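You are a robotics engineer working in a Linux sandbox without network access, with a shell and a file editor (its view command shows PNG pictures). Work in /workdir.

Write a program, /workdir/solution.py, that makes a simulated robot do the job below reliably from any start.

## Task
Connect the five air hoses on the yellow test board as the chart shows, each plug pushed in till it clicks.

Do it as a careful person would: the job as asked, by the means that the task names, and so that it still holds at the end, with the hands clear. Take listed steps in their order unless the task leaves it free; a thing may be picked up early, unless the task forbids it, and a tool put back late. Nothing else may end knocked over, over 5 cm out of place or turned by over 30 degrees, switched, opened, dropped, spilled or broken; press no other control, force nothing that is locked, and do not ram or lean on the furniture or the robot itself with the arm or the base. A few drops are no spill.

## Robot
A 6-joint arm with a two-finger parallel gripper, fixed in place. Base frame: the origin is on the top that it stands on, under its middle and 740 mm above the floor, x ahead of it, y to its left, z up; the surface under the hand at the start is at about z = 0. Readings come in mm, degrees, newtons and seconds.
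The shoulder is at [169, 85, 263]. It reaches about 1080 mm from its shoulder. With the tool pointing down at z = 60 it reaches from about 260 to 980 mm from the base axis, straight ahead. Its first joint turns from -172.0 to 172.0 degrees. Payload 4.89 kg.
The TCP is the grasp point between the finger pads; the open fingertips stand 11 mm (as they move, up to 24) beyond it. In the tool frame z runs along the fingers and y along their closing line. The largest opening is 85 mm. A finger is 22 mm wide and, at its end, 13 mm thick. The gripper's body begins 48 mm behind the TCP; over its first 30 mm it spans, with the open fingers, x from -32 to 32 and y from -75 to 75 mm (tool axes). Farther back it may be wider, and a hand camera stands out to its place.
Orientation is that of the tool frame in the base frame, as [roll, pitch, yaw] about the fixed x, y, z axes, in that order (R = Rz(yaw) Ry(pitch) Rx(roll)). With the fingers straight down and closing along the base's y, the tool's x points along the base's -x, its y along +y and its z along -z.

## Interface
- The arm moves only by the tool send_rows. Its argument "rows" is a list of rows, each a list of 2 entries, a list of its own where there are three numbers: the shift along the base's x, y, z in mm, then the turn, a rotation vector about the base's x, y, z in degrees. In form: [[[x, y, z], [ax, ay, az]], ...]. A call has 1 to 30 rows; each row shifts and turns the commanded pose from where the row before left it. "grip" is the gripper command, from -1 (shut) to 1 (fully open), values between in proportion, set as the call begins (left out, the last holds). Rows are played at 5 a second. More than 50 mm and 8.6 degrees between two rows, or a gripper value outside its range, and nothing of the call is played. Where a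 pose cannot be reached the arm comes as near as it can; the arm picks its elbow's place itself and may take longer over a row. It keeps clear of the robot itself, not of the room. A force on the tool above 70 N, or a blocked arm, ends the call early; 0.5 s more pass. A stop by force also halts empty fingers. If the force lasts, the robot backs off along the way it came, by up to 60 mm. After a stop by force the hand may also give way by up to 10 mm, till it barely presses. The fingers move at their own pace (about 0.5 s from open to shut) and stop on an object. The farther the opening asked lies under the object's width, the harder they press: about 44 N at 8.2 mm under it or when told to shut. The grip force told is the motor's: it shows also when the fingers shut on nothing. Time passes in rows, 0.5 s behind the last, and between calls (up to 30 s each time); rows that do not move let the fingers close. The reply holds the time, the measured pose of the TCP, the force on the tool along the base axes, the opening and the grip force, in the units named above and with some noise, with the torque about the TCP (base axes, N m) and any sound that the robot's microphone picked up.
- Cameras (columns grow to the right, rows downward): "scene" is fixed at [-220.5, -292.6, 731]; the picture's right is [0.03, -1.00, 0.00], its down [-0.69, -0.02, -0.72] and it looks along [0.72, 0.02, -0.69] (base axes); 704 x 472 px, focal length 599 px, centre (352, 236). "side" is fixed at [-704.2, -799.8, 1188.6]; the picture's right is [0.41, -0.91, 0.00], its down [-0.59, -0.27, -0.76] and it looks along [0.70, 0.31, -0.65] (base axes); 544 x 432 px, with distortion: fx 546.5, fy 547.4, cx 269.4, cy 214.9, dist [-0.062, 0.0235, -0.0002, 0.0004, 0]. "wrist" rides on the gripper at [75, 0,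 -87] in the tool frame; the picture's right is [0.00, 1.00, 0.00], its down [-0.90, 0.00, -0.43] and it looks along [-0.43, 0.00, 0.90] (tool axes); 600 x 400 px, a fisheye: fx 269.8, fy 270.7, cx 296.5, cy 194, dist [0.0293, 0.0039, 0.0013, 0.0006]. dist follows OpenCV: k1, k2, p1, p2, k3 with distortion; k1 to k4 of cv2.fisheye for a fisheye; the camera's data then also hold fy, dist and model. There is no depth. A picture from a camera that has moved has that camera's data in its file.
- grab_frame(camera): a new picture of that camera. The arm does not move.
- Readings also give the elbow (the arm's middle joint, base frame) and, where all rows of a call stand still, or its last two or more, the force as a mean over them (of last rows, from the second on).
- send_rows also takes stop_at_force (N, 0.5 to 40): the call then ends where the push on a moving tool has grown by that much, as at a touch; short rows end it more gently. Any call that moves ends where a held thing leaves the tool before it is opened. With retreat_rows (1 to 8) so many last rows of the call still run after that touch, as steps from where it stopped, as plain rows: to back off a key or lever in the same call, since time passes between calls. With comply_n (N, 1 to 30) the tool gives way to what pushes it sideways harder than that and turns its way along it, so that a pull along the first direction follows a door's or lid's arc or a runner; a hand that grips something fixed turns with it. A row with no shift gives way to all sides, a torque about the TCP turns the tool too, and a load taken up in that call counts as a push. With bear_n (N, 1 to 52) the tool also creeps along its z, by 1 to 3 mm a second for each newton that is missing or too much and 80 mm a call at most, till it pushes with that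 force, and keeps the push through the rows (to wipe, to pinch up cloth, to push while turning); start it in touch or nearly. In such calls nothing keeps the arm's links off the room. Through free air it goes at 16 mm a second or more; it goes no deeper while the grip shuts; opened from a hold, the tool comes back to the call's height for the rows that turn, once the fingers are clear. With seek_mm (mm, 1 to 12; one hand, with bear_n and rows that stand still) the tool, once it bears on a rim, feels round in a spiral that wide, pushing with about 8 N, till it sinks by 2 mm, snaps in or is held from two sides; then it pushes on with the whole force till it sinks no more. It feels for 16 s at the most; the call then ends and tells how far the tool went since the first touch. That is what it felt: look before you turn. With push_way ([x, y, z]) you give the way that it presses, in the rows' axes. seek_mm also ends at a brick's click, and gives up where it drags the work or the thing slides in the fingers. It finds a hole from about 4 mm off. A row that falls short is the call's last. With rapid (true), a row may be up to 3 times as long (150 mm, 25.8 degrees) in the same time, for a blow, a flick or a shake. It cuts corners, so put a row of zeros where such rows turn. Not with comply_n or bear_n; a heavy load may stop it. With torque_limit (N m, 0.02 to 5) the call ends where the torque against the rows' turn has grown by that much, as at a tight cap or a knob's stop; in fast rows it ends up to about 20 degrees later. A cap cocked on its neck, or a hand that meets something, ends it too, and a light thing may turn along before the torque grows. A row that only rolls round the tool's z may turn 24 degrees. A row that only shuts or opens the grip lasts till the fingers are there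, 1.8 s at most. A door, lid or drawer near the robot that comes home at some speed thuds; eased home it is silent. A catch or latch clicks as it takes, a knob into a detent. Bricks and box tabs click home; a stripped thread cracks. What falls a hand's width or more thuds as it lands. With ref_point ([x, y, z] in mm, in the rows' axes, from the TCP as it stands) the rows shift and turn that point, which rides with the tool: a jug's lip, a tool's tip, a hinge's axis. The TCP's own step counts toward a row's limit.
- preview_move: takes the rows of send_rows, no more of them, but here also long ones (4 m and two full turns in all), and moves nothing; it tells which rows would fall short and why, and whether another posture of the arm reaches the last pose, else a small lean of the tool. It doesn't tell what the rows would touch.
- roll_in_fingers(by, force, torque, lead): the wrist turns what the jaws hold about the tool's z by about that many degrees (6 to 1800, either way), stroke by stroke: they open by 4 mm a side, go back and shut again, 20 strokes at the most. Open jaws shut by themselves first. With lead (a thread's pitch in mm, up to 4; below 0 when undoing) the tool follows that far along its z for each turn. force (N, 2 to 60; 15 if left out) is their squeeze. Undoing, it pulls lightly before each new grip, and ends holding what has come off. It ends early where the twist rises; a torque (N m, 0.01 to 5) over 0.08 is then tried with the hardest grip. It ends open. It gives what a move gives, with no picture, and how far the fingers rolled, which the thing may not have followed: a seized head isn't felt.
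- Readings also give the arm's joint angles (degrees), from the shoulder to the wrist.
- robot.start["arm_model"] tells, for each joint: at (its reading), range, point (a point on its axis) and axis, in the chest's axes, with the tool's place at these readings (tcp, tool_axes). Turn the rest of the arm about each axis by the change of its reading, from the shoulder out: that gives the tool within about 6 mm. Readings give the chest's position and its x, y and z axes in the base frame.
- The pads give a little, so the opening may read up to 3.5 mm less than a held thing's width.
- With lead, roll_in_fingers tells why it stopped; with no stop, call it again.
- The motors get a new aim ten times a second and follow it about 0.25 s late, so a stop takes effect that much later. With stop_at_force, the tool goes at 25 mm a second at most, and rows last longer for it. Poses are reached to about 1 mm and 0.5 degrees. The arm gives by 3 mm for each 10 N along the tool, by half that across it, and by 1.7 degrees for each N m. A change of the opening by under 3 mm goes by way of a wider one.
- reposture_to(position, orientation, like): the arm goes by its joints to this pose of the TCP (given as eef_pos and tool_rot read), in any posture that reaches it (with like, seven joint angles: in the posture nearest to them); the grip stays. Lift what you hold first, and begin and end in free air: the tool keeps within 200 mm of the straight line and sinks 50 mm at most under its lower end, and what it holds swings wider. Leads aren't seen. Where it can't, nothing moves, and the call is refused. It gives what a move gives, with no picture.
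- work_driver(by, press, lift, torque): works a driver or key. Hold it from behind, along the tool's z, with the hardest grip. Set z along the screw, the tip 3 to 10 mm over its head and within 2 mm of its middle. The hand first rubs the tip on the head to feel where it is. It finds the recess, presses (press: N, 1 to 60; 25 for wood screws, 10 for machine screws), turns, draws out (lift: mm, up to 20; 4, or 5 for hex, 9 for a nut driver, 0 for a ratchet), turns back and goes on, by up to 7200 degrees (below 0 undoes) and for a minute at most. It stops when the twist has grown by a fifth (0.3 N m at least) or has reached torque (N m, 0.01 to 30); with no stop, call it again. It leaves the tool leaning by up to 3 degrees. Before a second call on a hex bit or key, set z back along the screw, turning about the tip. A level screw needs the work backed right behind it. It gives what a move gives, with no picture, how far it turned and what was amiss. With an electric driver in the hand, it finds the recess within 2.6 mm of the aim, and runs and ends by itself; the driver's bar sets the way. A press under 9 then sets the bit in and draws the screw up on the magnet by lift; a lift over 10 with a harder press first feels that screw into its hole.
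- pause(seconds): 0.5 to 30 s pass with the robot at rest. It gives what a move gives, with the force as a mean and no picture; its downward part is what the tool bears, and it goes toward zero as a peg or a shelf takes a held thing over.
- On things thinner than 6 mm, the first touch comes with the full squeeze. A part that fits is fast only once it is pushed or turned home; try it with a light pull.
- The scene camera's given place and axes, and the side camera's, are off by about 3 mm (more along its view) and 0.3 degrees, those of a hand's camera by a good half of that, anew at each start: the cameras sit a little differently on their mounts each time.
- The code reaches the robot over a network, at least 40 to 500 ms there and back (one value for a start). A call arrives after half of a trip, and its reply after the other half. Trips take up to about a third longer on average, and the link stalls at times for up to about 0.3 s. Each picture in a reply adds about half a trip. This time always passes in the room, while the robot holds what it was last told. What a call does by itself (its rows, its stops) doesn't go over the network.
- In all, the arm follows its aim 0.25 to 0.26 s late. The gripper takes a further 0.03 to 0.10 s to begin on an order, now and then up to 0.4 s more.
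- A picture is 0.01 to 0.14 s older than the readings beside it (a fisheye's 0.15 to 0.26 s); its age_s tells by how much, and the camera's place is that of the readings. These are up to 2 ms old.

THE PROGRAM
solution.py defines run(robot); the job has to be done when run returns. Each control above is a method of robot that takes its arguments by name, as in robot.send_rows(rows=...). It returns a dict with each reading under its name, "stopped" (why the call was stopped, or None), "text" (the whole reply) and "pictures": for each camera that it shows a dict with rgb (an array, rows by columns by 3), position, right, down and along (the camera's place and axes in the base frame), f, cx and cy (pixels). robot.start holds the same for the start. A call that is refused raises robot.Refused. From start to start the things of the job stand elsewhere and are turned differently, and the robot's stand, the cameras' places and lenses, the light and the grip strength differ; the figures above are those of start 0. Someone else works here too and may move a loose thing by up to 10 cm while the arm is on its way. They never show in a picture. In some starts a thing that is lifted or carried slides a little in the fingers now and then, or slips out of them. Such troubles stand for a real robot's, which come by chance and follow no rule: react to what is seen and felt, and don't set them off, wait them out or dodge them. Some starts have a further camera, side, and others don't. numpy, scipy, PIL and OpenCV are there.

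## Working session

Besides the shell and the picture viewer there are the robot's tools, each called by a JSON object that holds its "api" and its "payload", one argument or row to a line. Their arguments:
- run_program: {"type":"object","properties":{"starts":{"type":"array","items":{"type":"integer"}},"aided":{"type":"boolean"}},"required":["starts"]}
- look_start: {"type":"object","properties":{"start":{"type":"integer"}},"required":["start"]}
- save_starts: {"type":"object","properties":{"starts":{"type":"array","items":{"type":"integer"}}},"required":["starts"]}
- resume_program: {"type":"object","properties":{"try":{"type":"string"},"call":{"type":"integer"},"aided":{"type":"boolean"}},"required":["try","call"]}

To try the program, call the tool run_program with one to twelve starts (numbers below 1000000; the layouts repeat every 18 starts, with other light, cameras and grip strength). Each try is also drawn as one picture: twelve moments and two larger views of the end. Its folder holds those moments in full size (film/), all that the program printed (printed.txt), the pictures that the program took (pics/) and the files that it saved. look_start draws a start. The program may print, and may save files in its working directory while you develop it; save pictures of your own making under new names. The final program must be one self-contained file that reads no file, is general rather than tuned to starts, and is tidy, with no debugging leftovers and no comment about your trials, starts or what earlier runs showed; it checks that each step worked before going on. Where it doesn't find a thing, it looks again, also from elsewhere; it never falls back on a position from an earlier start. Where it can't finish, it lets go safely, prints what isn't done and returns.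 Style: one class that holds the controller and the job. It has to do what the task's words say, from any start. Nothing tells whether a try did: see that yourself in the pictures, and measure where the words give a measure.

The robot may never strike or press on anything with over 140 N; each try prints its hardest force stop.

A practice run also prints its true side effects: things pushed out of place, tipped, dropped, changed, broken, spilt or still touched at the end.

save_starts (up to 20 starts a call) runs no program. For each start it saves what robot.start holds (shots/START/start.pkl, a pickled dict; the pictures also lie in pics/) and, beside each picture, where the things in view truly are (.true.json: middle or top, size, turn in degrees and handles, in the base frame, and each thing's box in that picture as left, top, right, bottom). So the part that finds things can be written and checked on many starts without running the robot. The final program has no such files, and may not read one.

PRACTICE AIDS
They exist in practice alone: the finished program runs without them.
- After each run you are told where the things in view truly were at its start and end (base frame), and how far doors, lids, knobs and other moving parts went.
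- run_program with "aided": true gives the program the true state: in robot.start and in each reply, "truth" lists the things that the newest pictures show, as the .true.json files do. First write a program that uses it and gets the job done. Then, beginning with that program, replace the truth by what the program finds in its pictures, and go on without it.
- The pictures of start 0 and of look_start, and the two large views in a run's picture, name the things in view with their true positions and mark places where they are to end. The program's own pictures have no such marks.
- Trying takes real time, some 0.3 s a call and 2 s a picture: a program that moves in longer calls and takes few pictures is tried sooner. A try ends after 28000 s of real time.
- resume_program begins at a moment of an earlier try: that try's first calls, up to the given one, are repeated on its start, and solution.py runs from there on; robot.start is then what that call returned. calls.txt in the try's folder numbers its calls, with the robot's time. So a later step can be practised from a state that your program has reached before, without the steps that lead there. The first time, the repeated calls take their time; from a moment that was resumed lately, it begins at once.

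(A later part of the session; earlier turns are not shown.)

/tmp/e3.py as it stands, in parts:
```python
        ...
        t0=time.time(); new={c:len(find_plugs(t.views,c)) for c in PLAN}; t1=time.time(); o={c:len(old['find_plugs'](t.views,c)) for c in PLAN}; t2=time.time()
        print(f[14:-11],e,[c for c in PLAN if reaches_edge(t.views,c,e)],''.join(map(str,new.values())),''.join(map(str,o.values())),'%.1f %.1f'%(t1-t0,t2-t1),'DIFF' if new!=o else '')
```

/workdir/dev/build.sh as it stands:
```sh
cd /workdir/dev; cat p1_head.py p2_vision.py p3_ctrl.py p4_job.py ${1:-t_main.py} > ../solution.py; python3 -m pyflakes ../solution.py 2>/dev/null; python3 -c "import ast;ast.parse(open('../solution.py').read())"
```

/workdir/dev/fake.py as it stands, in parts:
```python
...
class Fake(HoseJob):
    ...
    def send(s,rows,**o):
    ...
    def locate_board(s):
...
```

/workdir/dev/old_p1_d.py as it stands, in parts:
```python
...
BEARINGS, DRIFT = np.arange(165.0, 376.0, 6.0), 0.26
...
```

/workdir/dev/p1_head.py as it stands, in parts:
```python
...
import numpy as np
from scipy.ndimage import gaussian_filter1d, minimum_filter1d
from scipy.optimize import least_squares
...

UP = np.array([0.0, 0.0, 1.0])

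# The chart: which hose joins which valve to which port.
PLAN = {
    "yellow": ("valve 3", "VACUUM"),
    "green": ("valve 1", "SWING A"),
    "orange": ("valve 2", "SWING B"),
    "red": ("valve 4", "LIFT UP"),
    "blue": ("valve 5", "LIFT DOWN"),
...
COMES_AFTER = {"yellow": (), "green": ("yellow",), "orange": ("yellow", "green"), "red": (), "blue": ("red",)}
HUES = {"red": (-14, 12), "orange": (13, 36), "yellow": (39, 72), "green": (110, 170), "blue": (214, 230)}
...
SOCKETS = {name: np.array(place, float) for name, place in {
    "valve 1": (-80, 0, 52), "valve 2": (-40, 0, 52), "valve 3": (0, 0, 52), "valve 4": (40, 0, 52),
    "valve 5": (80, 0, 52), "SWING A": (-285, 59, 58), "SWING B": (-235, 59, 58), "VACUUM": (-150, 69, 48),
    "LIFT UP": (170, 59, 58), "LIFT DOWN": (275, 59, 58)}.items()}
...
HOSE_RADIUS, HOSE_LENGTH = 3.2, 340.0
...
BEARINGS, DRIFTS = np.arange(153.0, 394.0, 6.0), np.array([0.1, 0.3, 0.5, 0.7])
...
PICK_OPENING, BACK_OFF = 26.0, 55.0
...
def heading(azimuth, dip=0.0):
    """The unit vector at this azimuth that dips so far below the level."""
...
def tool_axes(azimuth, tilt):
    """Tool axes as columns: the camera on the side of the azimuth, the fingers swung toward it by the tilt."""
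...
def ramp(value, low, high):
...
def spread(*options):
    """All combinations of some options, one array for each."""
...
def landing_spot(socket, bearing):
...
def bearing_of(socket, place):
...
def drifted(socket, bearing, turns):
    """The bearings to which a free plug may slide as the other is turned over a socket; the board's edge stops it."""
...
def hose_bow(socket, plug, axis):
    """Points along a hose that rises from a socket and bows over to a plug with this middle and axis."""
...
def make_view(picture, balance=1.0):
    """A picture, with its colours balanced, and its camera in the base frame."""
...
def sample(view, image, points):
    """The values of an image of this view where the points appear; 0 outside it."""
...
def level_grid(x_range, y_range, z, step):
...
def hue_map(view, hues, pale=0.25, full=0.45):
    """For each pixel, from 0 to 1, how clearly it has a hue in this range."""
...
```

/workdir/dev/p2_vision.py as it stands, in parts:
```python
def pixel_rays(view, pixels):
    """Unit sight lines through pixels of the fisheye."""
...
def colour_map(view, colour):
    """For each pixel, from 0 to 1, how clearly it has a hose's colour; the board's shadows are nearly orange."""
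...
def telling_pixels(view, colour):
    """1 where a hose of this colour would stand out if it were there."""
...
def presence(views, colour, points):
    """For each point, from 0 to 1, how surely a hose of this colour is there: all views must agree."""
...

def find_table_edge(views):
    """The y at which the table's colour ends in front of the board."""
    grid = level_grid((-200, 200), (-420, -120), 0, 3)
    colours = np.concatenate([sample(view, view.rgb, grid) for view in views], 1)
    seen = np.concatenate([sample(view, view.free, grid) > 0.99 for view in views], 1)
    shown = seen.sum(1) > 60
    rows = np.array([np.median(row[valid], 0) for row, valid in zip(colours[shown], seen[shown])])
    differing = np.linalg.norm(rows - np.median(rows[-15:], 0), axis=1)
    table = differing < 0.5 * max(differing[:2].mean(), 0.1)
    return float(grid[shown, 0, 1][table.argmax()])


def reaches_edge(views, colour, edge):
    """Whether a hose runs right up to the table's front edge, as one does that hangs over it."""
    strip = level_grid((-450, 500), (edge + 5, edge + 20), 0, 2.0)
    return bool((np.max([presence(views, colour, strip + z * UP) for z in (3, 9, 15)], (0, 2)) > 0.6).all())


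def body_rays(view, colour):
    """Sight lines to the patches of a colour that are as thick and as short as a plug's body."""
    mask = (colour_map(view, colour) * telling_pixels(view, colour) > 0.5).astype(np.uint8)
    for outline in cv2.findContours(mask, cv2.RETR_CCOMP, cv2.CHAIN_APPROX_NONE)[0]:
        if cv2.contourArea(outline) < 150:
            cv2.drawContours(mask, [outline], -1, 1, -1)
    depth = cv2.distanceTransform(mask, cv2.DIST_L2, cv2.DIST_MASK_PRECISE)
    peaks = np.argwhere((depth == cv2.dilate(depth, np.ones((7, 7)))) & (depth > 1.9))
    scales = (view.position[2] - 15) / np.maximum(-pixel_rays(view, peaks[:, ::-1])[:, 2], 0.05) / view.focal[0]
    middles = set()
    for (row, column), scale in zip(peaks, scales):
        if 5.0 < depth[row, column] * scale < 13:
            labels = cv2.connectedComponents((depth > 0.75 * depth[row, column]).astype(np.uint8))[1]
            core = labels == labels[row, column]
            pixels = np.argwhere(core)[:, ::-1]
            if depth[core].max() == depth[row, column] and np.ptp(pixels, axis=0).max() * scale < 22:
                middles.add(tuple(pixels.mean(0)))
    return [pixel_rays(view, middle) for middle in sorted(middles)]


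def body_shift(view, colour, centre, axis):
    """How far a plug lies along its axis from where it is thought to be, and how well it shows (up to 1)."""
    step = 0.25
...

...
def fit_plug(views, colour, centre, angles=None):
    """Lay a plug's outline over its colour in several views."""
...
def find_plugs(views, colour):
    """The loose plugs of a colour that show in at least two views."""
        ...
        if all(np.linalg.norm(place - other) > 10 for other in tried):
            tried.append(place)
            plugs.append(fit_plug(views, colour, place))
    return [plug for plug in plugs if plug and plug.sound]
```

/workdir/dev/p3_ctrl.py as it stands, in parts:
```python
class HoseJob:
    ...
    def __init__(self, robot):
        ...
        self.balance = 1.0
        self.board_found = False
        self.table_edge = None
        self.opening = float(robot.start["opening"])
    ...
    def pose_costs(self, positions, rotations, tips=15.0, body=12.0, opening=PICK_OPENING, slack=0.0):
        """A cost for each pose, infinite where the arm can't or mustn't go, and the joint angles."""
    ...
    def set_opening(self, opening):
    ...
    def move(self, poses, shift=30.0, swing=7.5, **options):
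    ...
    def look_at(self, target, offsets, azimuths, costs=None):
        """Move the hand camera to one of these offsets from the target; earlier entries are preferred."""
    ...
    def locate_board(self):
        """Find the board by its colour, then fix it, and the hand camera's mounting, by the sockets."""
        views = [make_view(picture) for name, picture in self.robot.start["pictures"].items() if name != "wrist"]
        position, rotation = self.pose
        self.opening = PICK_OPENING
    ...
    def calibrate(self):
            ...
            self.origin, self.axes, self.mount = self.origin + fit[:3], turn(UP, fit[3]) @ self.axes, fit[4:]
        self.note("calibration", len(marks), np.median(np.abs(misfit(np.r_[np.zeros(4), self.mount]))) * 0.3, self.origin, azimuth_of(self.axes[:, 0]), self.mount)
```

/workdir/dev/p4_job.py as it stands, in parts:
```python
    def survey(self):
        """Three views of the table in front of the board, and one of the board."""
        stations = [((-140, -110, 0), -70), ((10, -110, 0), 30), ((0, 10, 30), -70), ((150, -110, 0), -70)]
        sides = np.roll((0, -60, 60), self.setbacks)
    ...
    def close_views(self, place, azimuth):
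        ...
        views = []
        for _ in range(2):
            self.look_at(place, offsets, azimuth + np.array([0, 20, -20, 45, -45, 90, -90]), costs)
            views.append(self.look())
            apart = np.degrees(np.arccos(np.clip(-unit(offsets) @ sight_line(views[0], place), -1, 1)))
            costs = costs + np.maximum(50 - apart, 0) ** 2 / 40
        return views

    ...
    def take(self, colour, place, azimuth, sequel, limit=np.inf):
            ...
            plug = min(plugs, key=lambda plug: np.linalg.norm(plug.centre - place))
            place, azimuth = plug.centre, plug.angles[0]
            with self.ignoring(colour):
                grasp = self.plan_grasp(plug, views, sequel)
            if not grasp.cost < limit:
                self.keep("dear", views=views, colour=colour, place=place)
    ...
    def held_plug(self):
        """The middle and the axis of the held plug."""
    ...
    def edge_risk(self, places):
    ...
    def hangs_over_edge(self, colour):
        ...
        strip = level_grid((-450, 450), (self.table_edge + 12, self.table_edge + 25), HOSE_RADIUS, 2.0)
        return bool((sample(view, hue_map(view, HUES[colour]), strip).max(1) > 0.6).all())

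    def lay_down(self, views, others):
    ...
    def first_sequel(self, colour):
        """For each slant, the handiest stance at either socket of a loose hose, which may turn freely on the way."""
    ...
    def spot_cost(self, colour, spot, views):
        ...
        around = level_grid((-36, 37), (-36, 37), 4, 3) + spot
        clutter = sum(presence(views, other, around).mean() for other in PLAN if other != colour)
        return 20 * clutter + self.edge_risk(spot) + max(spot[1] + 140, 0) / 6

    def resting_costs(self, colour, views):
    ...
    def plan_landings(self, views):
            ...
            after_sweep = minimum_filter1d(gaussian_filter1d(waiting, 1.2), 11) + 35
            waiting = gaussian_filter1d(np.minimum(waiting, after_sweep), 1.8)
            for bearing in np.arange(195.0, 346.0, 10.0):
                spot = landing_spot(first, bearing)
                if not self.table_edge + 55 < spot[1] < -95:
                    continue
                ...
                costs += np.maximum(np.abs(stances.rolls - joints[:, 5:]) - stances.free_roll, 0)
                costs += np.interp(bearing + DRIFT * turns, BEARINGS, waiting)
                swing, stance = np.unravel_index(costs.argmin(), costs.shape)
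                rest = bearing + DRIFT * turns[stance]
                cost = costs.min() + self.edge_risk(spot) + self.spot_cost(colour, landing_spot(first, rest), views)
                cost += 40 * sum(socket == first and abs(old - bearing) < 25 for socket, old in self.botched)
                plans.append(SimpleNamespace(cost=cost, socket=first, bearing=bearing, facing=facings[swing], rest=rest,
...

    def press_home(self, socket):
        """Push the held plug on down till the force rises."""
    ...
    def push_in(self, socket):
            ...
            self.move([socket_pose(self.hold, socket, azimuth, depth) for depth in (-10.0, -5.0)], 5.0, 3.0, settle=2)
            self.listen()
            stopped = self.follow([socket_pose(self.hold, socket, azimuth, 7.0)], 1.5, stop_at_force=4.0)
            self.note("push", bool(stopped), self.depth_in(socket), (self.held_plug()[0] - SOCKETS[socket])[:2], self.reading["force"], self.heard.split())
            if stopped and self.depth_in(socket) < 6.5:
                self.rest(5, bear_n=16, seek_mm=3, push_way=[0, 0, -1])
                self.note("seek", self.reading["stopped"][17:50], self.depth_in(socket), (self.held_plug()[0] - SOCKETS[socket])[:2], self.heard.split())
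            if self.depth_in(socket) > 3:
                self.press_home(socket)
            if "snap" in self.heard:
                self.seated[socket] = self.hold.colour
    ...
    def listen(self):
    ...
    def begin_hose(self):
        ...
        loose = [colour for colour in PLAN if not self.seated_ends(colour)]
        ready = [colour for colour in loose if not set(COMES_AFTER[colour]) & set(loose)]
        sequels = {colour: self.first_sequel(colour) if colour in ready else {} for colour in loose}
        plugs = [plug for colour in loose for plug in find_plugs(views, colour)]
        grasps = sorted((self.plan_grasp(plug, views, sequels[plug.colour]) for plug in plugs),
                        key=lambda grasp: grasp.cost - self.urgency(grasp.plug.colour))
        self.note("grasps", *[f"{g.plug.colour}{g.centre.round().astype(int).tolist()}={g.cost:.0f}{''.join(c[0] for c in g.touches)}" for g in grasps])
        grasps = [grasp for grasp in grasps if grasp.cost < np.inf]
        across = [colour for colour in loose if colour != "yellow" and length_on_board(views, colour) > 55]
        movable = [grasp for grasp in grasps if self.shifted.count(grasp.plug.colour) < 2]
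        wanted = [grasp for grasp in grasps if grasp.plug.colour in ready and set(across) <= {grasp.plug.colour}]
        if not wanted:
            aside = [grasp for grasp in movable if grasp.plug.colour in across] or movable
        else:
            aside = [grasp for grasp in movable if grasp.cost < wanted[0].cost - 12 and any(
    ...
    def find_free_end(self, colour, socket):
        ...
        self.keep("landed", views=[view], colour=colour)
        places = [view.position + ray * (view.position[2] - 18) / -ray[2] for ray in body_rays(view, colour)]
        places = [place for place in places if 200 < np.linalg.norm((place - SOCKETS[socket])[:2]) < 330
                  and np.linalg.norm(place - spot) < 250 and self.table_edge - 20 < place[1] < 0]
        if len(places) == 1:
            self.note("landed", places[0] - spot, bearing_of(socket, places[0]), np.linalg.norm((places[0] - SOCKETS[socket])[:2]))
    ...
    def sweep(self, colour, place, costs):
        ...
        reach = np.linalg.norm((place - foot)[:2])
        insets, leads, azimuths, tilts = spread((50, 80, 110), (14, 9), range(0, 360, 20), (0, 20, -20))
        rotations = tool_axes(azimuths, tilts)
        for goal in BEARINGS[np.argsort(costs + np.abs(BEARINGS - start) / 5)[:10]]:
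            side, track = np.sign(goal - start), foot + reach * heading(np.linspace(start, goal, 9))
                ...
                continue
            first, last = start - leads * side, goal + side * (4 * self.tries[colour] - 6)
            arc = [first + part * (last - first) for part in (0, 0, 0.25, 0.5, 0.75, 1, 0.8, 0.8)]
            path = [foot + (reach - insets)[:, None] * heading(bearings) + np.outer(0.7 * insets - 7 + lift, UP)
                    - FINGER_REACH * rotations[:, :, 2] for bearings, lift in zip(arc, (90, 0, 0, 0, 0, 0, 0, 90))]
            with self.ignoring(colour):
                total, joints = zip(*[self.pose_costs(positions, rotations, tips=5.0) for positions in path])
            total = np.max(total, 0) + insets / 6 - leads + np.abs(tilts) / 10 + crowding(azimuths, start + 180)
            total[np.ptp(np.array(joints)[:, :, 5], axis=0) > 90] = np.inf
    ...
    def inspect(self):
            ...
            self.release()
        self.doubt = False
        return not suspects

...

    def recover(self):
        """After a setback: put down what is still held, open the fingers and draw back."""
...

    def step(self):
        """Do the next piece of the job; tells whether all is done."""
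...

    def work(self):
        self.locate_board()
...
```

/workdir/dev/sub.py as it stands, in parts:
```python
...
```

View /tmp/a.png

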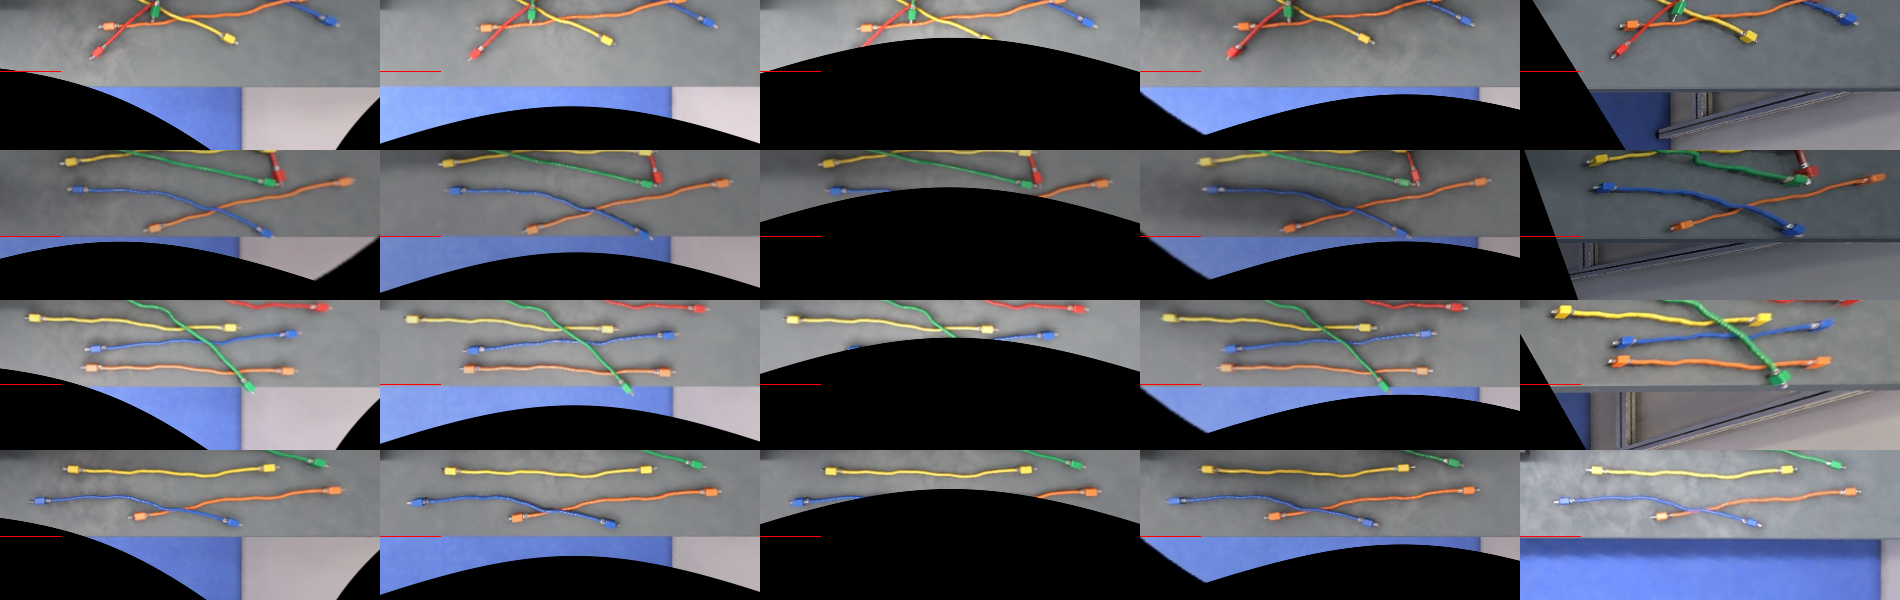

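```bash
cd /workdir/dev; python3 - <<'E'
from sub import *
between('p2_vision.py','def find_table_edge','def body_shift','''def find_table_edge(views):
    """The y at which the table's colour ends in front of the board."""
    grid = level_grid((-200, 200), (-420, -120), 0, 3)
    colours = np.concatenate([sample(view, view.rgb, grid) for view in views], 1)
    seen = np.concatenate([sample(view, view.free, grid) > 0.99 for view in views], 1)
    shown = seen.sum(1) > 60
    rows = np.array([np.median(row[valid], 0) for row, valid in zip(colours[shown], seen[shown])])
    tints = rows / (rows.mean(1, keepdims=True) + 1e-3)
    jumps = np.linalg.norm(tints[2:] - tints[:-2], axis=1) + np.linalg.norm(rows[2:] - rows[:-2], axis=1)
    return float(grid[shown, 0, 1][1 + jumps.argmax()])


def hangs_down(views, plug, edge):
    """Whether the hose of this plug comes to the table's front edge too soon to end there."""
    strip = level_grid((-450, 500), (edge + 5, edge + 20), 0, 2.0)
    found = np.max([presence(views, plug.colour, strip + z * UP) for z in (3, 9, 15)], 0) > 0.6
    reach = np.linalg.norm(strip - plug.centre, axis=-1)
    return bool((found & (reach > 70) & (reach < HOSE_LENGTH - 20)).any(1).all())


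def body_rays(view, colour):
    """Sight lines to the patches of a colour that are as thick and as short as a plug's body."""
    mask = (colour_map(view, colour) * telling_pixels(view, colour) > 0.5).astype(np.uint8)
    for outline in cv2.findContours(mask, cv2.RETR_CCOMP, cv2.CHAIN_APPROX_NONE)[0]:
        if cv2.contourArea(outline) < 150:
            cv2.drawContours(mask, [outline], -1, 1, -1)
    depth = cv2.distanceTransform(mask, cv2.DIST_L2, cv2.DIST_MASK_PRECISE)
    peaks = np.argwhere((depth == cv2.dilate(depth, np.ones((7, 7)))) & (depth > 1.9))
    scales = (view.position[2] - 15) / np.maximum(-pixel_rays(view, peaks[:, ::-1])[:, 2], 0.05) / view.focal[0]
    margin, middles = 60, set()
    padded = np.pad(depth, margin)
    for (row, column), scale in zip(peaks, scales):
        patch = padded[row:row + 2 * margin + 1, column:column + 2 * margin + 1]
        if 5.0 < depth[row, column] * scale < 13:
            labels = cv2.connectedComponents((patch > 0.75 * depth[row, column]).astype(np.uint8))[1]
            core = labels == labels[margin, margin]
            pixels = np.argwhere(core)[:, ::-1] + (column - margin, row - margin)
            if patch[core].max() == depth[row, column] and np.ptp(pixels, axis=0).max() * scale < 22:
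                middles.add(tuple(pixels.mean(0)))
    return [pixel_rays(view, middle) for middle in sorted(middles)]


''')
sub('p2_vision.py',('''            tried.append(place)
            plugs.append(fit_plug(views, colour, place))
    return [plug for plug in plugs if plug and plug.sound]
''','''            tried.append(place)
            plug = fit_plug(views, colour, place)
            if plug and plug.sound and all(np.linalg.norm(plug.centre - other.centre) > 10 for other in plugs):
                plugs.append(plug)
    return plugs
'''))
sub('p4_job.py',
('stations = [((-140, -110, 0), -70), ((10, -110, 0), 30), ((0, 10, 30), -70), ((150, -110, 0), -70)]',
 'stations = [((-140, -130, 0), -55), ((10, -115, 0), 30), ((0, 10, 30), -70), ((150, -130, 0), -55)]'),
('''            place, azimuth = plug.centre, plug.angles[0]
''','''            place, azimuth = plug.centre, plug.angles[0]
            for socket in self.seated_ends(colour):
                self.bows[colour] = hose_bow(socket, plug.centre, plug.axis)[:-3]
'''),
('''        return bool((sample(view, hue_map(view, HUES[colour]), strip).max(1) > 0.6).all())
''','''        thin = cv2.morphologyEx(sample(view, hue_map(view, HUES[colour]), strip), cv2.MORPH_TOPHAT, np.ones((1, 21)))
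        return bool((thin.max(1) > 0.6).all())
'''),
('''        return 20 * clutter + self.edge_risk(spot) + max(spot[1] + 140, 0) / 6
''','''        return 20 * clutter + self.edge_risk(spot) + max(spot[1] + 140, 0) / 6
'''),
('''        clutter = sum(presence(views, other, around).mean() for other in PLAN if other != colour)
''','''        exposed = 1 + 6 * ramp(self.table_edge + 75 - around[..., 1], 0, 40)
        clutter = sum((presence(views, other, around) * exposed).mean() for other in PLAN if other != colour)
'''),
('''            waiting = gaussian_filter1d(np.minimum(waiting, after_sweep), 1.8)
''','''            waiting = gaussian_filter1d(np.minimum(waiting, after_sweep), 1.3)
            waiting += [self.spot_cost(colour, spot, views) for spot in landing_spot(first, BEARINGS)]
'''),
('self.table_edge + 55 < spot[1] < -95','self.table_edge + 50 < spot[1] < -95'),
('''                costs += np.interp(bearing + DRIFT * turns, BEARINGS, waiting)
                swing, stance = np.unravel_index(costs.argmin(), costs.shape)
                rest = bearing + DRIFT * turns[stance]
                cost = costs.min() + self.edge_risk(spot) + self.spot_cost(colour, landing_spot(first, rest), views)
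''','''                rests = drifted(first, bearing, turns)
                costs += np.interp(rests, BEARINGS, waiting).mean(1)
                swing, stance = np.unravel_index(costs.argmin(), costs.shape)
                rest = rests[stance].mean()
                cost = costs.min() + self.spot_cost(colour, spot, views)
'''),
('''            if self.depth_in(socket) > 3:
                self.press_home(socket)
''','''            for _ in range(2):
                if "snap" not in self.heard and self.depth_in(socket) > 3:
                    self.rock_in(socket, azimuth)
            if self.depth_in(socket) > 3:
                self.press_home(socket)
'''),
('''    def press_home(self, socket):''','''    def rock_in(self, socket, azimuth):
        """Bear on a plug that has stuck half-way in, and rock it round its tip as far as there is room."""
        position, rotation = self.pose
        pivot = SOCKETS[socket] - 4 * UP
        sizes, phases = np.minimum(np.arange(1, 15) / 4, 1)[:, None], np.radians(45.0 * np.arange(14))[:, None]
        tilts = sizes * (5 * np.cos(phases) * heading(azimuth + 90) + 3 * np.sin(phases) * heading(azimuth))
        turns = Rotation.from_rotvec(tilts, degrees=True).as_matrix()
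        room = self.pose_costs(pivot + turns @ (position - pivot), turns @ rotation, tips=-6.0, body=4.0,
                               opening=self.opening)[0] < np.inf
        steps = np.diff(np.pad(tilts * room[:, None], ((1, 2), (0, 0))), axis=0) @ self.axes.T
        self.send([[[0, 0, 0], step.tolist()] for step in steps], bear_n=18, comply_n=2, push_way=[0, 0, -1],
                  ref_point=(self.axes @ (pivot - position)).tolist())
        self.note("MISHAP0", "rock", socket, int(room.sum()), self.depth_in(socket), self.heard.split(), str(self.reading["stopped"])[:50])

    def press_home(self, socket):'''),
('''        movable = [grasp for grasp in grasps if self.shifted.count(grasp.plug.colour) < 2]
''','''        movable = [grasp for grasp in grasps if self.shifted.count(grasp.plug.colour) < 2]
        slipping = [grasp for grasp in movable if hangs_down(views, grasp.plug, self.table_edge)]
        if slipping:
            grasps = movable = slipping
'''),
('''        places = [view.position + ray * (view.position[2] - 18) / -ray[2] for ray in body_rays(view, colour)]
        places = [place for place in places if 200 < np.linalg.norm((place - SOCKETS[socket])[:2]) < 330
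                  and np.linalg.norm(place - spot) < 250 and self.table_edge - 20 < place[1] < 0]
''','''        mouths = np.array(list(SOCKETS.values())) - view.position
        places = [view.position + ray * (view.position[2] - 18) / -ray[2] for ray in body_rays(view, colour)
                  if np.linalg.norm(np.cross(mouths, ray), axis=1).min() > 14]
        places = [place for place in places if 200 < np.linalg.norm((place - SOCKETS[socket])[:2]) < 330
                  and np.linalg.norm(place - spot) < 330 and self.table_edge - 20 < place[1] < 100]
'''),
('''        insets, leads, azimuths, tilts = spread((50, 80, 110), (14, 9), range(0, 360, 20), (0, 20, -20))
        rotations = tool_axes(azimuths, tilts)
''','''        insets, leads, azimuths, tilts = spread((1, 3, 5), (48, 34), range(0, 360, 20), (0, 20, -20))
        rotations = tool_axes(azimuths, tilts)
        touches = self.bows[colour][-insets.astype(int)]
        radii, heights = np.linalg.norm((touches - foot)[:, :2], axis=1), np.maximum(touches[:, 2] - 32, 22)
'''),
('''            first, last = start - leads * side, goal + side * (4 * self.tries[colour] - 6)
''','''            first = bearing_of(socket, touches) - side * np.degrees(leads / radii)
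            last = goal + side * (4 * self.tries[colour] - 6)
'''),
('''            path = [foot + (reach - insets)[:, None] * heading(bearings) + np.outer(0.7 * insets - 7 + lift, UP)
''','''            path = [foot + radii[:, None] * heading(bearings) + np.outer(heights + lift, UP)
'''),
('total = np.max(total, 0) + insets / 6 - leads + np.abs','total = np.max(total, 0) + 2.5 * insets - leads / 3 + np.abs'),
)
E
grep -n "def bearing_of" -A2 p1_head.py; sh build.sh; sed -i "s/\[c for c in PLAN if reaches_edge(t.views,c,e)\]/[c for c in PLAN for p in find_plugs(t.views,c) if n==0 and hangs_down(t.views,p,e)]/; s/\[:5\]/[:2]/" /tmp/e3.py; python3 /tmp/e3.py; cat fake.py
```

```text
150:def bearing_of(socket, place):
151-    return wrap(azimuth_of(place - SOCKETS[socket]) - 270) + 270
152-
017_start0/k0035 -195.0 ['yellow', 'yellow'] 22222 32222 8.9 3.1 DIFF
017_start0/k0174 -276.0 [] 02222 02222 5.5 2.2 
017_start2/k0037 -276.0 [] 21122 21122 3.3 2.8 
017_start2/k0123 -276.0 [] 22222 22222 5.1 2.8 
017_start4/k0035 -276.0 [] 22211 22211 4.5 2.4 
017_start4/k0088 -273.0 [] 22211 22211 3.2 2.3 
018_start0/k0035 -195.0 ['yellow', 'yellow'] 22222 22222 8.9 2.6 
018_start0/k0198 -204.0 [] 02222 02222 6.6 2.6 
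018_start4/k0035 -276.0 [] 22211 22211 4.5 2.8 
018_start4/k0091 -276.0 [] 22211 22211 3.9 3.2 
019_start1/k0034 -162.0 [] 22222 22222 10.8 2.8 
019_start1/k0169 -273.0 [] 02222 02222 9.1 2.3 
019_start11/k0032 -243.0 [] 22222 22222 11.9 3.1 
019_start11/k0161 -276.0 [] 02222 02222 8.1 2.1 
019_start5/k0038 -273.0 [] 22222 22223 4.7 3.6 DIFF
019_start5/k0177 -273.0 [] 02222 02222 2.7 2.5 
019_start6/k0036 -273.0 [] 22222 32222 5.0 4.0 DIFF
019_start6/k0168 -276.0 [] 02222 02222 5.0 2.6 
019_start7/k0043 -276.0 [] 22222 22222 4.7 3.0 
019_start7/k0146 -276.0 [] 12222 02242 5.5 4.1 DIFF
019_start9/k0034 -276.0 ['red'] 22212 22212 7.4 2.9 
019_start9/k0165 -276.0 [] 02202 02202 2.7 2.0 
"""kinematic stand-in: python3 fake.py seed layouts..."""
import sys,json,time,os
from viz import *
import solution as S
LAY={}
def truth(n):
    T={}
    for cam in ('side','scene','wrist'):
        f=f'../shots/{n}/pics/000_{cam}.true.json'
        if os.path.exists(f):
            t=json.load(open(f)); t=t if isinstance(t,list) else t.get('things',t)
            for x in t: T[(x['name'],tuple(x['centre']))]=x
    return list(T.values())
def frame(n):
    f=f'/tmp/frame{n}.pkl'
    if not os.path.exists(f):
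        st=pickle.load(open(f'../shots/{n}/start.pkl','rb'))
        V=[make_view(p) for k,p in st['pictures'].items() if k!='wrist']
        sc,mid,yaw=find_yellow_board(V,[])
        yaw=90.0 if abs(yaw-90)<30 else 0.0
        best=max((match_sockets(v,mid,yaw) for v in V),key=lambda b:b[0])
        o=best[1] if abs(wrap(best[2]-yaw))<5 else mid-turn(UP,yaw)@(0,28,0)
        pickle.dump((o,yaw),open(f,'wb'))
    return pickle.load(open(f,'rb'))
class Fake(HoseJob):
    def __init__(s,n,seed,verbose):
        st=pickle.load(open(f'../shots/{n}/start.pkl','rb')); s.rng=np.random.default_rng(seed*100+n); s.verbose=verbose
        super().__init__(SimpleNamespace(start=st,Refused=KeyError)); s.reading=dict(st); s.truth=None; s.n=n
        s.origin,yaw=frame(n); s.axes=turn(UP,yaw); s.board_found=True; s.table_edge=-300.; s.opening=26.; s.worst=99; s.lines=[]
        s.P={}
        for c in PLAN:
            q=[(np.array(x['centre'])-s.origin)@s.axes for x in truth(n) if x['name']==c+' hose plug']
            q=[p for p in q if p[2]>0 and p[1]<-50] if seed==0 else []
            if len(q)<2:
                m=np.array([s.rng.uniform(-80,100),s.rng.uniform(-220,-120),7]); h=heading(s.rng.uniform(-12,12)); q=[m+190*h,m-190*h]
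            s.P[c]=[s.mk(c,np.r_[q[i][:2],7],azimuth_of(q[i]-q[1-i])+s.rng.normal()*12,0) for i in (0,1)]
        S.find_plugs=lambda views,c:list(s.P[c]); S.fit_plug=lambda views,c,centre,a=None:min(s.P[c],key=lambda p:np.linalg.norm(p.centre-centre))
        S.length_on_board=lambda *a:0; S.touched_volume=lambda v,c,ce,p:np.zeros(len(p)); S.FORCE=float(os.environ.get('FORCE',0)); S.presence=lambda v,c,p:np.zeros(p.shape[:-1])
    def mk(s,c,p,az,dip): return SimpleNamespace(colour=c,centre=p,angles=np.array([az,dip,0.]),axis=heading(az,dip),sound=True)
    def send(s,rows,**o):
        r=s.reading; p=np.array(r['eef_pos'],float); R=Rotation.from_euler('xyz',r['tool_rot'],degrees=True); PP=[];RR=[]
        for a,b in rows:
            assert np.linalg.norm(a)<=50 and np.linalg.norm(b)<=8.6,(a,b)
            p=p+a; R=Rotation.from_rotvec(b,degrees=True)*R; PP.append((p-s.origin)@s.axes); RR.append(s.axes.T@R.as_matrix())
        room=s.clearances(np.array(PP),np.array(RR),s.opening)
        J=np.vstack([np.delete(r['joint angles'],2),room.joints])
        if room.spare.min()<0 or room.body.min()<2 or np.abs(np.diff(J,axis=0)).max()>25: s.note('MISHAP','BAD',room.spare.min(),room.body.min(),np.abs(np.diff(J,axis=0)).max())
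        if room.brush.max()>45: s.note('brush',room.brush.max())
        s.worst=min(s.worst,room.body.min())
        r.update(eef_pos=p,tool_rot=R.as_euler('xyz',degrees=True),time_s=r['time_s']+.2*len(rows)+.7); r['joint angles']=np.insert(room.joints[-1],2,0)
        if 'grip' in o: r['opening']=14. if o['grip']<-.99 else (o['grip']+1)*42.5
        if 'stop_at_force' in o and s.hold and 3<o['stop_at_force']<5: s.heard+=' snap'
    def locate_board(s):
        p,r=s.pose; s.move([(np.r_[p[:2],340],r)])
    def look(s): return SimpleNamespace(free=None,position=s.pose[0]+s.pose[1]@(75,0,-87))
    def film(s): pass
    def keep(s,*a,**k): pass
    def tell(s,p): pass
    def check_hold(s): pass
    def follow(s,poses,*a,**o):
        if o.get('stop_at_force')==2.0:
            p,r=poses[0]; HoseJob.follow(s,[(p+14.1*unit(s.pose[0]-p),r)],*a,**o); return 'touch'
        return HoseJob.follow(s,poses,*a,**o)
    def hangs_over_edge(s,c): return False
    def inspect(s):
        S.sample=lambda *a:1; S.collar_rise=lambda *a:((1.5 if not s.pressed and os.environ.get('PRESS') else 0),1); r=HoseJob.inspect(s); S.sample=sample; return r
    def sweep(s,c,place,costs):
        HoseJob.sweep(s,c,place,costs); b=s.landings[c]+s.rng.normal()*4
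        s.P[c]=[s.mk(c,SOCKETS[s.sockets_of(c)[0]]*(1,1,0)+s.rng.uniform(250,295)*heading(b)+17*UP,b+s.rng.normal()*12,s.rng.uniform(34,45))]
    def expect_free_end(s,c,sock,b):
        super().expect_free_end(c,sock,b)
        if sock not in s.seated or s.hold:
            b=np.clip(b+s.rng.normal()*12,190,352); s.P[c]=[s.mk(c,SOCKETS[sock]*(1,1,0)+s.rng.uniform(250,295)*heading(b)+17*UP,b+s.rng.normal()*15-(6 if b>270 else -6),s.rng.uniform(34,45))]
    def release(s):
        if s.hold and s.held_plug()[0][2]<30:
            c,a=s.held_plug(); col=s.hold.colour; c[2]=7
            s.P[col]=[s.mk(col,c,azimuth_of(a),0),s.mk(col,c-377*unit(a*(1,1,0)),azimuth_of(-a),0)]
        super().release()
    def find_free_end(s,c,sock):
        b=s.landings[c]
        s.look_at(landing_spot(sock,b),[back*heading(b)+h*UP for h in (320,370) for back in (0,-60,-120)],b+np.array([0,20,-20,45,-45,90,-90]))
        return s.P[c][0].centre,[]
    def note(s,*t):
        line=f"{s.n}[{s.reading['time_s']:.0f}] "+" ".join(str(np.round(np.asarray(x,float),1).tolist() if isinstance(x,(np.ndarray,float,np.floating)) else x) for x in t)
        s.lines.append(line)
        if t[0]=='landing': s.lc=getattr(s,'lc',[])+[f'{t[2][-3:]}:{t[1]:.0f}']
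        if t[0]=='SEATED': line+=' '+' '.join(s.lc)
        if s.verbose or t[0] in ('MISHAP','MISHAP0','SEATED','steer fails at','brush'): print(line[:200])
if __name__=='__main__':
    seed=int(sys.argv[1]); L=[int(a) for a in sys.argv[2:]]
    for n in L:
        t=time.time(); j=Fake(n,seed,len(L)==1); j.work()
```

```bash
cd /workdir/dev; python3 - <<'E'
from sub import *
sub('p2_vision.py',('''    rows = np.array([np.median(row[valid], 0) for row, valid in zip(colours[shown], seen[shown])])
''','''    rows = [np.median(row[valid], 0) for row, valid in zip(colours[shown], seen[shown])]
    rows = median_filter(rows, (13, 1), mode="nearest")
'''))
sub('p1_head.py',('gaussian_filter1d, minimum_filter1d','gaussian_filter1d, median_filter, minimum_filter1d'))
sub('fake.py',('s.table_edge=-300.','s.table_edge=-275.'),("S.length_on_board=lambda *a:0;","S.length_on_board=lambda *a:0; S.hangs_down=lambda *a:False;"))
E
sh build.sh; python3 - <<'E'
import sys; sys.path.insert(0,'/workdir/dev')
from viz import *
import collections
c=collections.Counter()
for f in sorted(glob.glob('/workdir/runs/0[12]*/k*survey.pkl')):
    try: t,s=load(f); c[find_table_edge(t.views)]+=1
    except Exception as e: c[str(e)[:30]]+=1
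print(c)
E
for a in "0 blue yellow,green,orange,red" "5 blue yellow,green,orange,red" "11 blue red" "0 red yellow,green,orange" "5 red yellow,green,orange" "11 red x" "0 green yellow" "5 green yellow" "11 green yellow" "0 orange yellow,green" "5 orange yellow,green" "11 orange yellow,green" ; do echo "== $a"; python3 o12.py $a | tail -1 | cut -c1-260; done
```

```text
Counter({-276.0: 97, -273.0: 55})
== 0 blue yellow,green,orange,red
[(75, 'valve 5', 235, 360, 213), (77, 'valve 5', 225, 360, 207), (80, 'valve 5', 215, 360, 201), (92, 'valve 5', 205, 360, 196), (94, 'LIFT DOWN', 285, 230, 335), (94, 'LIFT DOWN', 295, 230, 341), (95, 'valve 5', 305, 360, 255), (97, 'LIFT DOWN', 275, 225, 327
== 5 blue yellow,green,orange,red
[(87, 'valve 5', 325, 265, 369), (88, 'valve 5', 315, 265, 364), (92, 'valve 5', 335, 265, 374), (93, 'valve 5', 235, 365, 215), (94, 'valve 5', 225, 365, 209), (94, 'valve 5', 305, 265, 358), (97, 'valve 5', 215, 365, 203), (100, 'LIFT DOWN', 285, 225, 333)]
== 11 blue red
[(57, 'valve 5', 205, 295, 193), (128, 'valve 5', 235, 290, 201), (131, 'LIFT DOWN', 235, 240, 209), (133, 'valve 5', 225, 265, 197), (135, 'LIFT DOWN', 225, 240, 207), (139, 'valve 5', 215, 265, 195), (139, 'LIFT DOWN', 245, 245, 211), (168, 'valve 5', 325, 2
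== 0 red yellow,green,orange
[(7, 'valve 4', 215, 390, 213), (7, 'valve 4', 225, 390, 219), (9, 'valve 4', 235, 385, 223), (15, 'valve 4', 205, 395, 209), (16, 'valve 4', 305, 395, 269), (18, 'valve 4', 315, 395, 275), (22, 'valve 4', 325, 395, 281), (31, 'LIFT UP', 255, 360, 226)]
== 5 red yellow,green,orange
[(7, 'valve 4', 215, 390, 213), (7, 'valve 4', 225, 390, 219), (9, 'valve 4', 235, 385, 223), (15, 'valve 4', 205, 395, 209), (16, 'valve 4', 305, 390, 267), (18, 'valve 4', 315, 395, 275), (21, 'valve 4', 325, 395, 281), (34, 'valve 4', 335, 395, 287)]
== 11 red x
[(16, 'valve 4', 235, 150, 273), (17, 'valve 4', 305, 150, 315), (17, 'valve 4', 225, 150, 267), (21, 'valve 4', 215, 150, 261), (22, 'valve 4', 315, 150, 321), (31, 'valve 4', 325, 150, 327), (32, 'valve 4', 205, 150, 255), (49, 'valve 4', 335, 150, 333)]
== 0 green yellow
[(44, 'valve 1', 325, 220, 344), (45, 'valve 1', 315, 220, 340), (48, 'valve 1', 305, 220, 336), (50, 'valve 1', 335, 225, 346), (107, 'SWING A', 285, 340, 235), (108, 'SWING A', 275, 340, 229), (111, 'SWING A', 265, 340, 223), (118, 'SWING A', 255, 340, 217)]
== 5 green yellow
[(42, 'valve 1', 325, 235, 344), (43, 'valve 1', 315, 235, 341), (46, 'valve 1', 305, 235, 337), (48, 'valve 1', 335, 235, 346), (125, 'SWING A', 305, 295, 331), (141, 'valve 1', 235, 150, 273), (147, 'valve 1', 225, 150, 267), (179, 'valve 1', 215, 150, 261)]
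== 11 green yellow
[(19, 'valve 1', 315, 220, 340), (21, 'valve 1', 325, 220, 344), (21, 'valve 1', 305, 220, 336), (27, 'valve 1', 335, 220, 346), (40, 'SWING A', 305, 230, 329), (41, 'SWING A', 295, 225, 326), (41, 'SWING A', 315, 235, 332), (45, 'SWING A', 285, 225, 322)]
== 0 orange yellow,green
[(98, 'valve 2', 325, 265, 345), (99, 'valve 2', 335, 265, 347), (103, 'valve 2', 315, 265, 343), (114, 'valve 2', 305, 265, 340), (118, 'SWING B', 315, 260, 332), (121, 'SWING B', 305, 260, 330), (132, 'SWING B', 295, 260, 328), (217, 'valve 2', 235, 275, 200
== 5 orange yellow,green
[(65, 'valve 2', 335, 265, 347), (66, 'valve 2', 325, 265, 345), (72, 'valve 2', 315, 265, 343), (84, 'valve 2', 305, 265, 340), (138, 'SWING B', 295, 270, 328), (225, 'SWING B', 315, 270, 333), (235, 'SWING B', 305, 270, 330), (246, 'valve 2', 235, 275, 200)]
== 11 orange yellow,green
[(45, 'SWING B', 285, 180, 314), (45, 'SWING B', 265, 180, 303), (45, 'SWING B', 275, 180, 309), (46, 'SWING B', 295, 180, 319), (46, 'SWING B', 255, 180, 297), (49, 'SWING B', 245, 180, 291), (50, 'SWING B', 305, 180, 325), (54, 'SWING B', 235, 180, 285)]
```

```bash
cd /workdir/dev; python3 - <<'E'
from sub import *
sub('p4_job.py',
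('''        return 20 * clutter + self.edge_risk(spot) + max(spot[1] + 140, 0) / 6
''','''        return 20 * clutter + self.edge_risk(spot) + max(self.table_edge + 50 - spot[1], 0, (spot[1] + 140) / 6)
'''),
('''        ready = [colour for colour in loose if not set(COMES_AFTER[colour]) & set(loose)]
        sequels = {colour: self.first_sequel(colour) if colour in ready else {} for colour in loose}
        plugs = [plug for colour in loose for plug in find_plugs(views, colour)]
''','''        plugs = [plug for colour in loose for plug in find_plugs(views, colour)]
        for colour in loose:
            self.unseen[colour] = 0 if any(plug.colour == colour for plug in plugs) else self.unseen[colour] + 1
        awaited = {colour for colour in loose if self.unseen[colour] < 6}
        ready = [colour for colour in loose if not set(COMES_AFTER[colour]) & awaited]
        sequels = {colour: self.first_sequel(colour) if colour in ready else {} for colour in loose}
'''),
('''        self.listen()
        if self.doubt or''','''        self.listen()
        if not self.calibrated:
            self.locate_board()
        if self.doubt or'''),
)
between('p4_job.py','    def work(self):','    # DEV','''    def attempt(self, action):
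        """Gives what an action gives, or None if it met with trouble."""
        try:
            return action()
        except (RuntimeError, ValueError, LookupError, self.robot.Refused) as trouble:
            print(f"Setback: {trouble}")
            self.note("MISHAP" if isinstance(trouble, RuntimeError) else "MISHAP0", repr(trouble)[:120])
            if not isinstance(trouble, RuntimeError): import traceback; traceback.print_exc()
            self.film()
            return None

    def withdraw(self):
        """Take the hand up, clear of the board and the hoses."""
        self.look_at((0, -100, 0), [(x, -70, z) for z in (385, 430) for x in (0, 100, -100)], (270, 250, 290))

    def work(self):
        done = False
        for _ in range(MOST_STEPS):
            done = self.attempt(self.step)
            if done or self.setbacks == MOST_SETBACKS:
                break
            if done is None:
                self.recover()
        if self.hold:
            self.recover()
        if self.calibrated:
            self.attempt(self.withdraw)
        for colour, sockets in PLAN.items():
            for socket in sockets:
                if socket not in self.seated:
                    print(f"Not done: the {colour} hose is not plugged into {socket}.")
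        if not done and len(self.seated) == len(SOCKETS):
            print("Not done: the last check that all plugs are home.")
        self.note("SEATED", len(self.seated), done, "setbacks", self.setbacks)

''')
between('p4_job.py','    def recover(self):','    def step(self):','''    def let_go(self):
        """Open the fingers, and draw them back if they are down among things."""
        self.hold = None
        self.set_opening(PICK_OPENING)
        position, rotation = self.pose
        if position[2] < 100:
            self.move([(position - BACK_OFF * rotation[:, 2], rotation)], 12.0)

    def recover(self):
        """After a setback: put down what is still held, and let go."""
        self.setbacks += 1
        self.bows = {colour: bow for colour, bow in self.bows.items() if self.seated_ends(colour)}
        self.rest(2)
        if self.hold and self.reading["opening"] > 9:
            centre = self.held_plug()[0]
            if centre[2] > 30 and all(np.linalg.norm(centre - SOCKETS[socket]) > 22 for socket in self.seated):
                self.attempt(self.put_down)
        self.attempt(self.let_go)

''')
sub('p3_ctrl.py',
('''        self.board_found = False
        self.table_edge''','''        self.board_found = self.calibrated = False
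        self.table_edge'''),
('''        self.doubt = False
''','''        self.unseen = dict.fromkeys(PLAN, 0)
        self.doubt = False
'''),
('''        views = [make_view(picture) for name, picture in self.robot.start["pictures"].items() if name != "wrist"]
''','''        self.origin, self.axes, self.board_found, self.balance = np.zeros(3), np.eye(3), False, 1.0
        views = [make_view(picture) for name, picture in self.robot.start["pictures"].items() if name != "wrist"]
'''),
('''        self.note("calibration"''','''        self.calibrated = True
        self.note("calibration"'''))
sub('p1_head.py',('''UP = np.array([0.0, 0.0, 1.0])
''','''UP = np.array([0.0, 0.0, 1.0])
MOST_STEPS, MOST_SETBACKS = 60, 12
'''))
sub('fake.py',("s.move([(np.r_[p[:2],340],r)])","s.move([(np.r_[p[:2],340],r)]); s.calibrated=True"))
E
sh build.sh; cat fakeall.sh; (timeout 560 python3 fake.py 1 0 5 11 > /tmp/f1.txt 2>&1 &  timeout 560 python3 fake.py 1 4 9 13 > /tmp/f2.txt 2>&1; wait); cat /tmp/f1.txt /tmp/f2.txt
```

```text
export OMP_NUM_THREADS=1 OPENBLAS_NUM_THREADS=1; sh build.sh
(python3 fake.py $1 0 1 2 3 4 5 6 7 8 > /tmp/f1 2>&1 &  python3 fake.py $1 9 10 11 12 13 14 15 16 17 > /tmp/f2 2>&1; wait); cat /tmp/f1 /tmp/f2
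0[627] SEATED 10 True setbacks 0 e 3:7 e 4:7 e 1:46 e 2:98 e 5:85
5[601] SEATED 10 True setbacks 0 e 4:6 e 5:80 e 3:7 e 1:46 e 2:62
11[567] SEATED 10 True setbacks 0 e 4:17 e 5:57 e 3:6 e 1:21 e 2:63
4[584] SEATED 10 True setbacks 0 e 4:5 e 5:43 e 3:4 e 1:21 e 2:52
9[424] MISHAP0 sweep green 337.1 321.0 -11.5 1.0 48.0 280.0 -20.0
Setback: the orange hose can't be swept to a better spot
9[595] MISHAP RuntimeError("the orange hose can't be swept to a better spot")
Setback: the orange hose can't be swept to a better spot
9[608] MISHAP RuntimeError("the orange hose can't be swept to a better spot")
9[615] MISHAP0 replug orange
Setback: the orange hose can't be swept to a better spot
9[686] MISHAP RuntimeError("the orange hose can't be swept to a better spot")
Setback: the orange hose can't be swept to a better spot
9[696] MISHAP RuntimeError("the orange hose can't be swept to a better spot")
9[701] MISHAP0 replug orange
9[775] MISHAP0 sweep orange 351.7 315.0 51.8 3.0 34.0 80.0 20.0
9[780] brush 52.6
9[863] SEATED 10 True setbacks 4 e 3:7 e 4:7 e 5:73 e 1:50 e 2:98 G B:120 e 2:144
Setback: the green hose can't be swept to a better spot
13[423] MISHAP RuntimeError("the green hose can't be swept to a better spot")
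13[616] SEATED 10 True setbacks 1 e 3:7 e 4:7 e 5:80 e 1:48 e 2:63
```

```bash
cd /workdir/dev; export OMP_NUM_THREADS=1; (python3 fake.py 1 9 > /tmp/f1.txt 2>&1 &  python3 fake.py 1 13 > /tmp/f2.txt 2>&1; wait); grep -v -E "steer|feel|lean|push|press|inspect" /tmp/f1.txt | tail -42 | cut -c1-150; grep -v -E "steer|feel|lean|push|press|inspect" /tmp/f2.txt | tail -22 | cut -c1-150
```

```text
9[301] grasp 0.3 {}
9[307] hold 14.0 0.0 [-1.9, 0.0, 19.2] 42.0
9[347] grasps orange[229, -179, 7]=2 orange[-149, -220, 7]=2 green[145, -205, 7]=2 green[-235, -205, 7]=2
9[347] CHOSE green  []
9[362] grasp 2.2 {}
9[367] hold 14.0 0.0 [-4.5, 0.0, 21.6] 42.0
9[367] landing 50.0 valve 1 315.0 24.8
9[424] dear 225.4 56.1 {}
9[424] MISHAP0 sweep green 337.1 321.0 -11.5 1.0 48.0 280.0 -20.0
9[463] grasp 36.1 {}
9[469] hold 14.0 0.0 [-1.2, 0.0, 19.1] 35.0
9[518] grasps orange[229, -179, 7]=7 orange[-149, -220, 7]=7
9[518] CHOSE orange  []
9[532] grasp 7.0 {}
9[538] hold 14.0 0.0 [-4.4, 0.0, 21.8] 49.0
9[538] landing 97.8 valve 2 325.0 19.7
9[595] dear 112.7 60.9 {}
Setback: the orange hose can't be swept to a better spot
9[595] MISHAP RuntimeError("the orange hose can't be swept to a better spot")
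9[608] dear 112.7 96.9 {}
Setback: the orange hose can't be swept to a better spot
9[608] MISHAP RuntimeError("the orange hose can't be swept to a better spot")
9[615] MISHAP0 replug orange
9[615] grip seated valve 2 0.0 5.4 42.0 270.0
9[631] hold 14.0 0.0 [-0.5, -0.0, 20.7] 42.0
9[633] landing 120.4 SWING B 315.0 17.4
9[686] dear 174.1 36.0 {}
Setback: the orange hose can't be swept to a better spot
9[686] MISHAP RuntimeError("the orange hose can't be swept to a better spot")
9[696] dear 174.1 72.0 {}
Setback: the orange hose can't be swept to a better spot
9[696] MISHAP RuntimeError("the orange hose can't be swept to a better spot")
9[701] MISHAP0 replug orange
9[701] grip seated SWING B 0.0 33.9 42.0 260.0
9[718] hold 14.0 0.0 [-0.5, 0.0, 20.7] 42.0
9[720] landing 144.1 valve 2 325.0 19.9
9[775] dear 81.2 60.9 {}
9[775] MISHAP0 sweep orange 351.7 315.0 51.8 3.0 34.0 80.0 20.0
9[780] brush 52.6
9[811] grasp 38.0 {}
9[816] hold 14.0 0.0 [-1.9, 0.0, 19.2] 42.0
9[863] SEATED 10 True setbacks 4 e 3:7 e 4:7 e 5:73 e 1:50 e 2:98 G B:120 e 2:144
13[251] hold 14.0 0.2 [-4.5, -0.0, 21.6] 42.0
13[251] landing 79.7 valve 5 325.0 42.9
13[314] grasp 0.3 {}
13[319] hold 14.0 0.2 [-1.9, -0.0, 19.2] 42.0
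13[355] grasps orange[197, -176, 7]=2 orange[-181, -142, 7]=2 green[-88, -144, 7]=2 green[288, -196, 7]=6
13[355] CHOSE green  []
13[363] grasp 2.2 {}
13[368] hold 14.0 0.2 [-4.5, 0.0, 21.6] 42.0
13[368] landing 48.1 valve 1 325.0 19.2
13[423] dear 46.3 45.2 {}
Setback: the green hose can't be swept to a better spot
13[423] MISHAP RuntimeError("the green hose can't be swept to a better spot")
13[445] grasp 46.3 {}
13[450] hold 14.0 0.2 [-4.1, 0.0, 21.5] 56.0
13[492] grasps orange[197, -176, 7]=7 orange[-181, -142, 7]=7
13[492] CHOSE orange  []
13[506] grasp 7.0 {}
13[512] hold 14.0 0.2 [-4.4, 0.0, 21.8] 49.0
13[512] landing 62.8 valve 2 325.0 19.7
13[563] grasp 25.4 {}
13[568] hold 14.0 0.2 [-3.0, 0.0, 19.8] 56.0
13[616] SEATED 10 True setbacks 1 e 3:7 e 4:7 e 5:80 e 1:48 e 2:63
```

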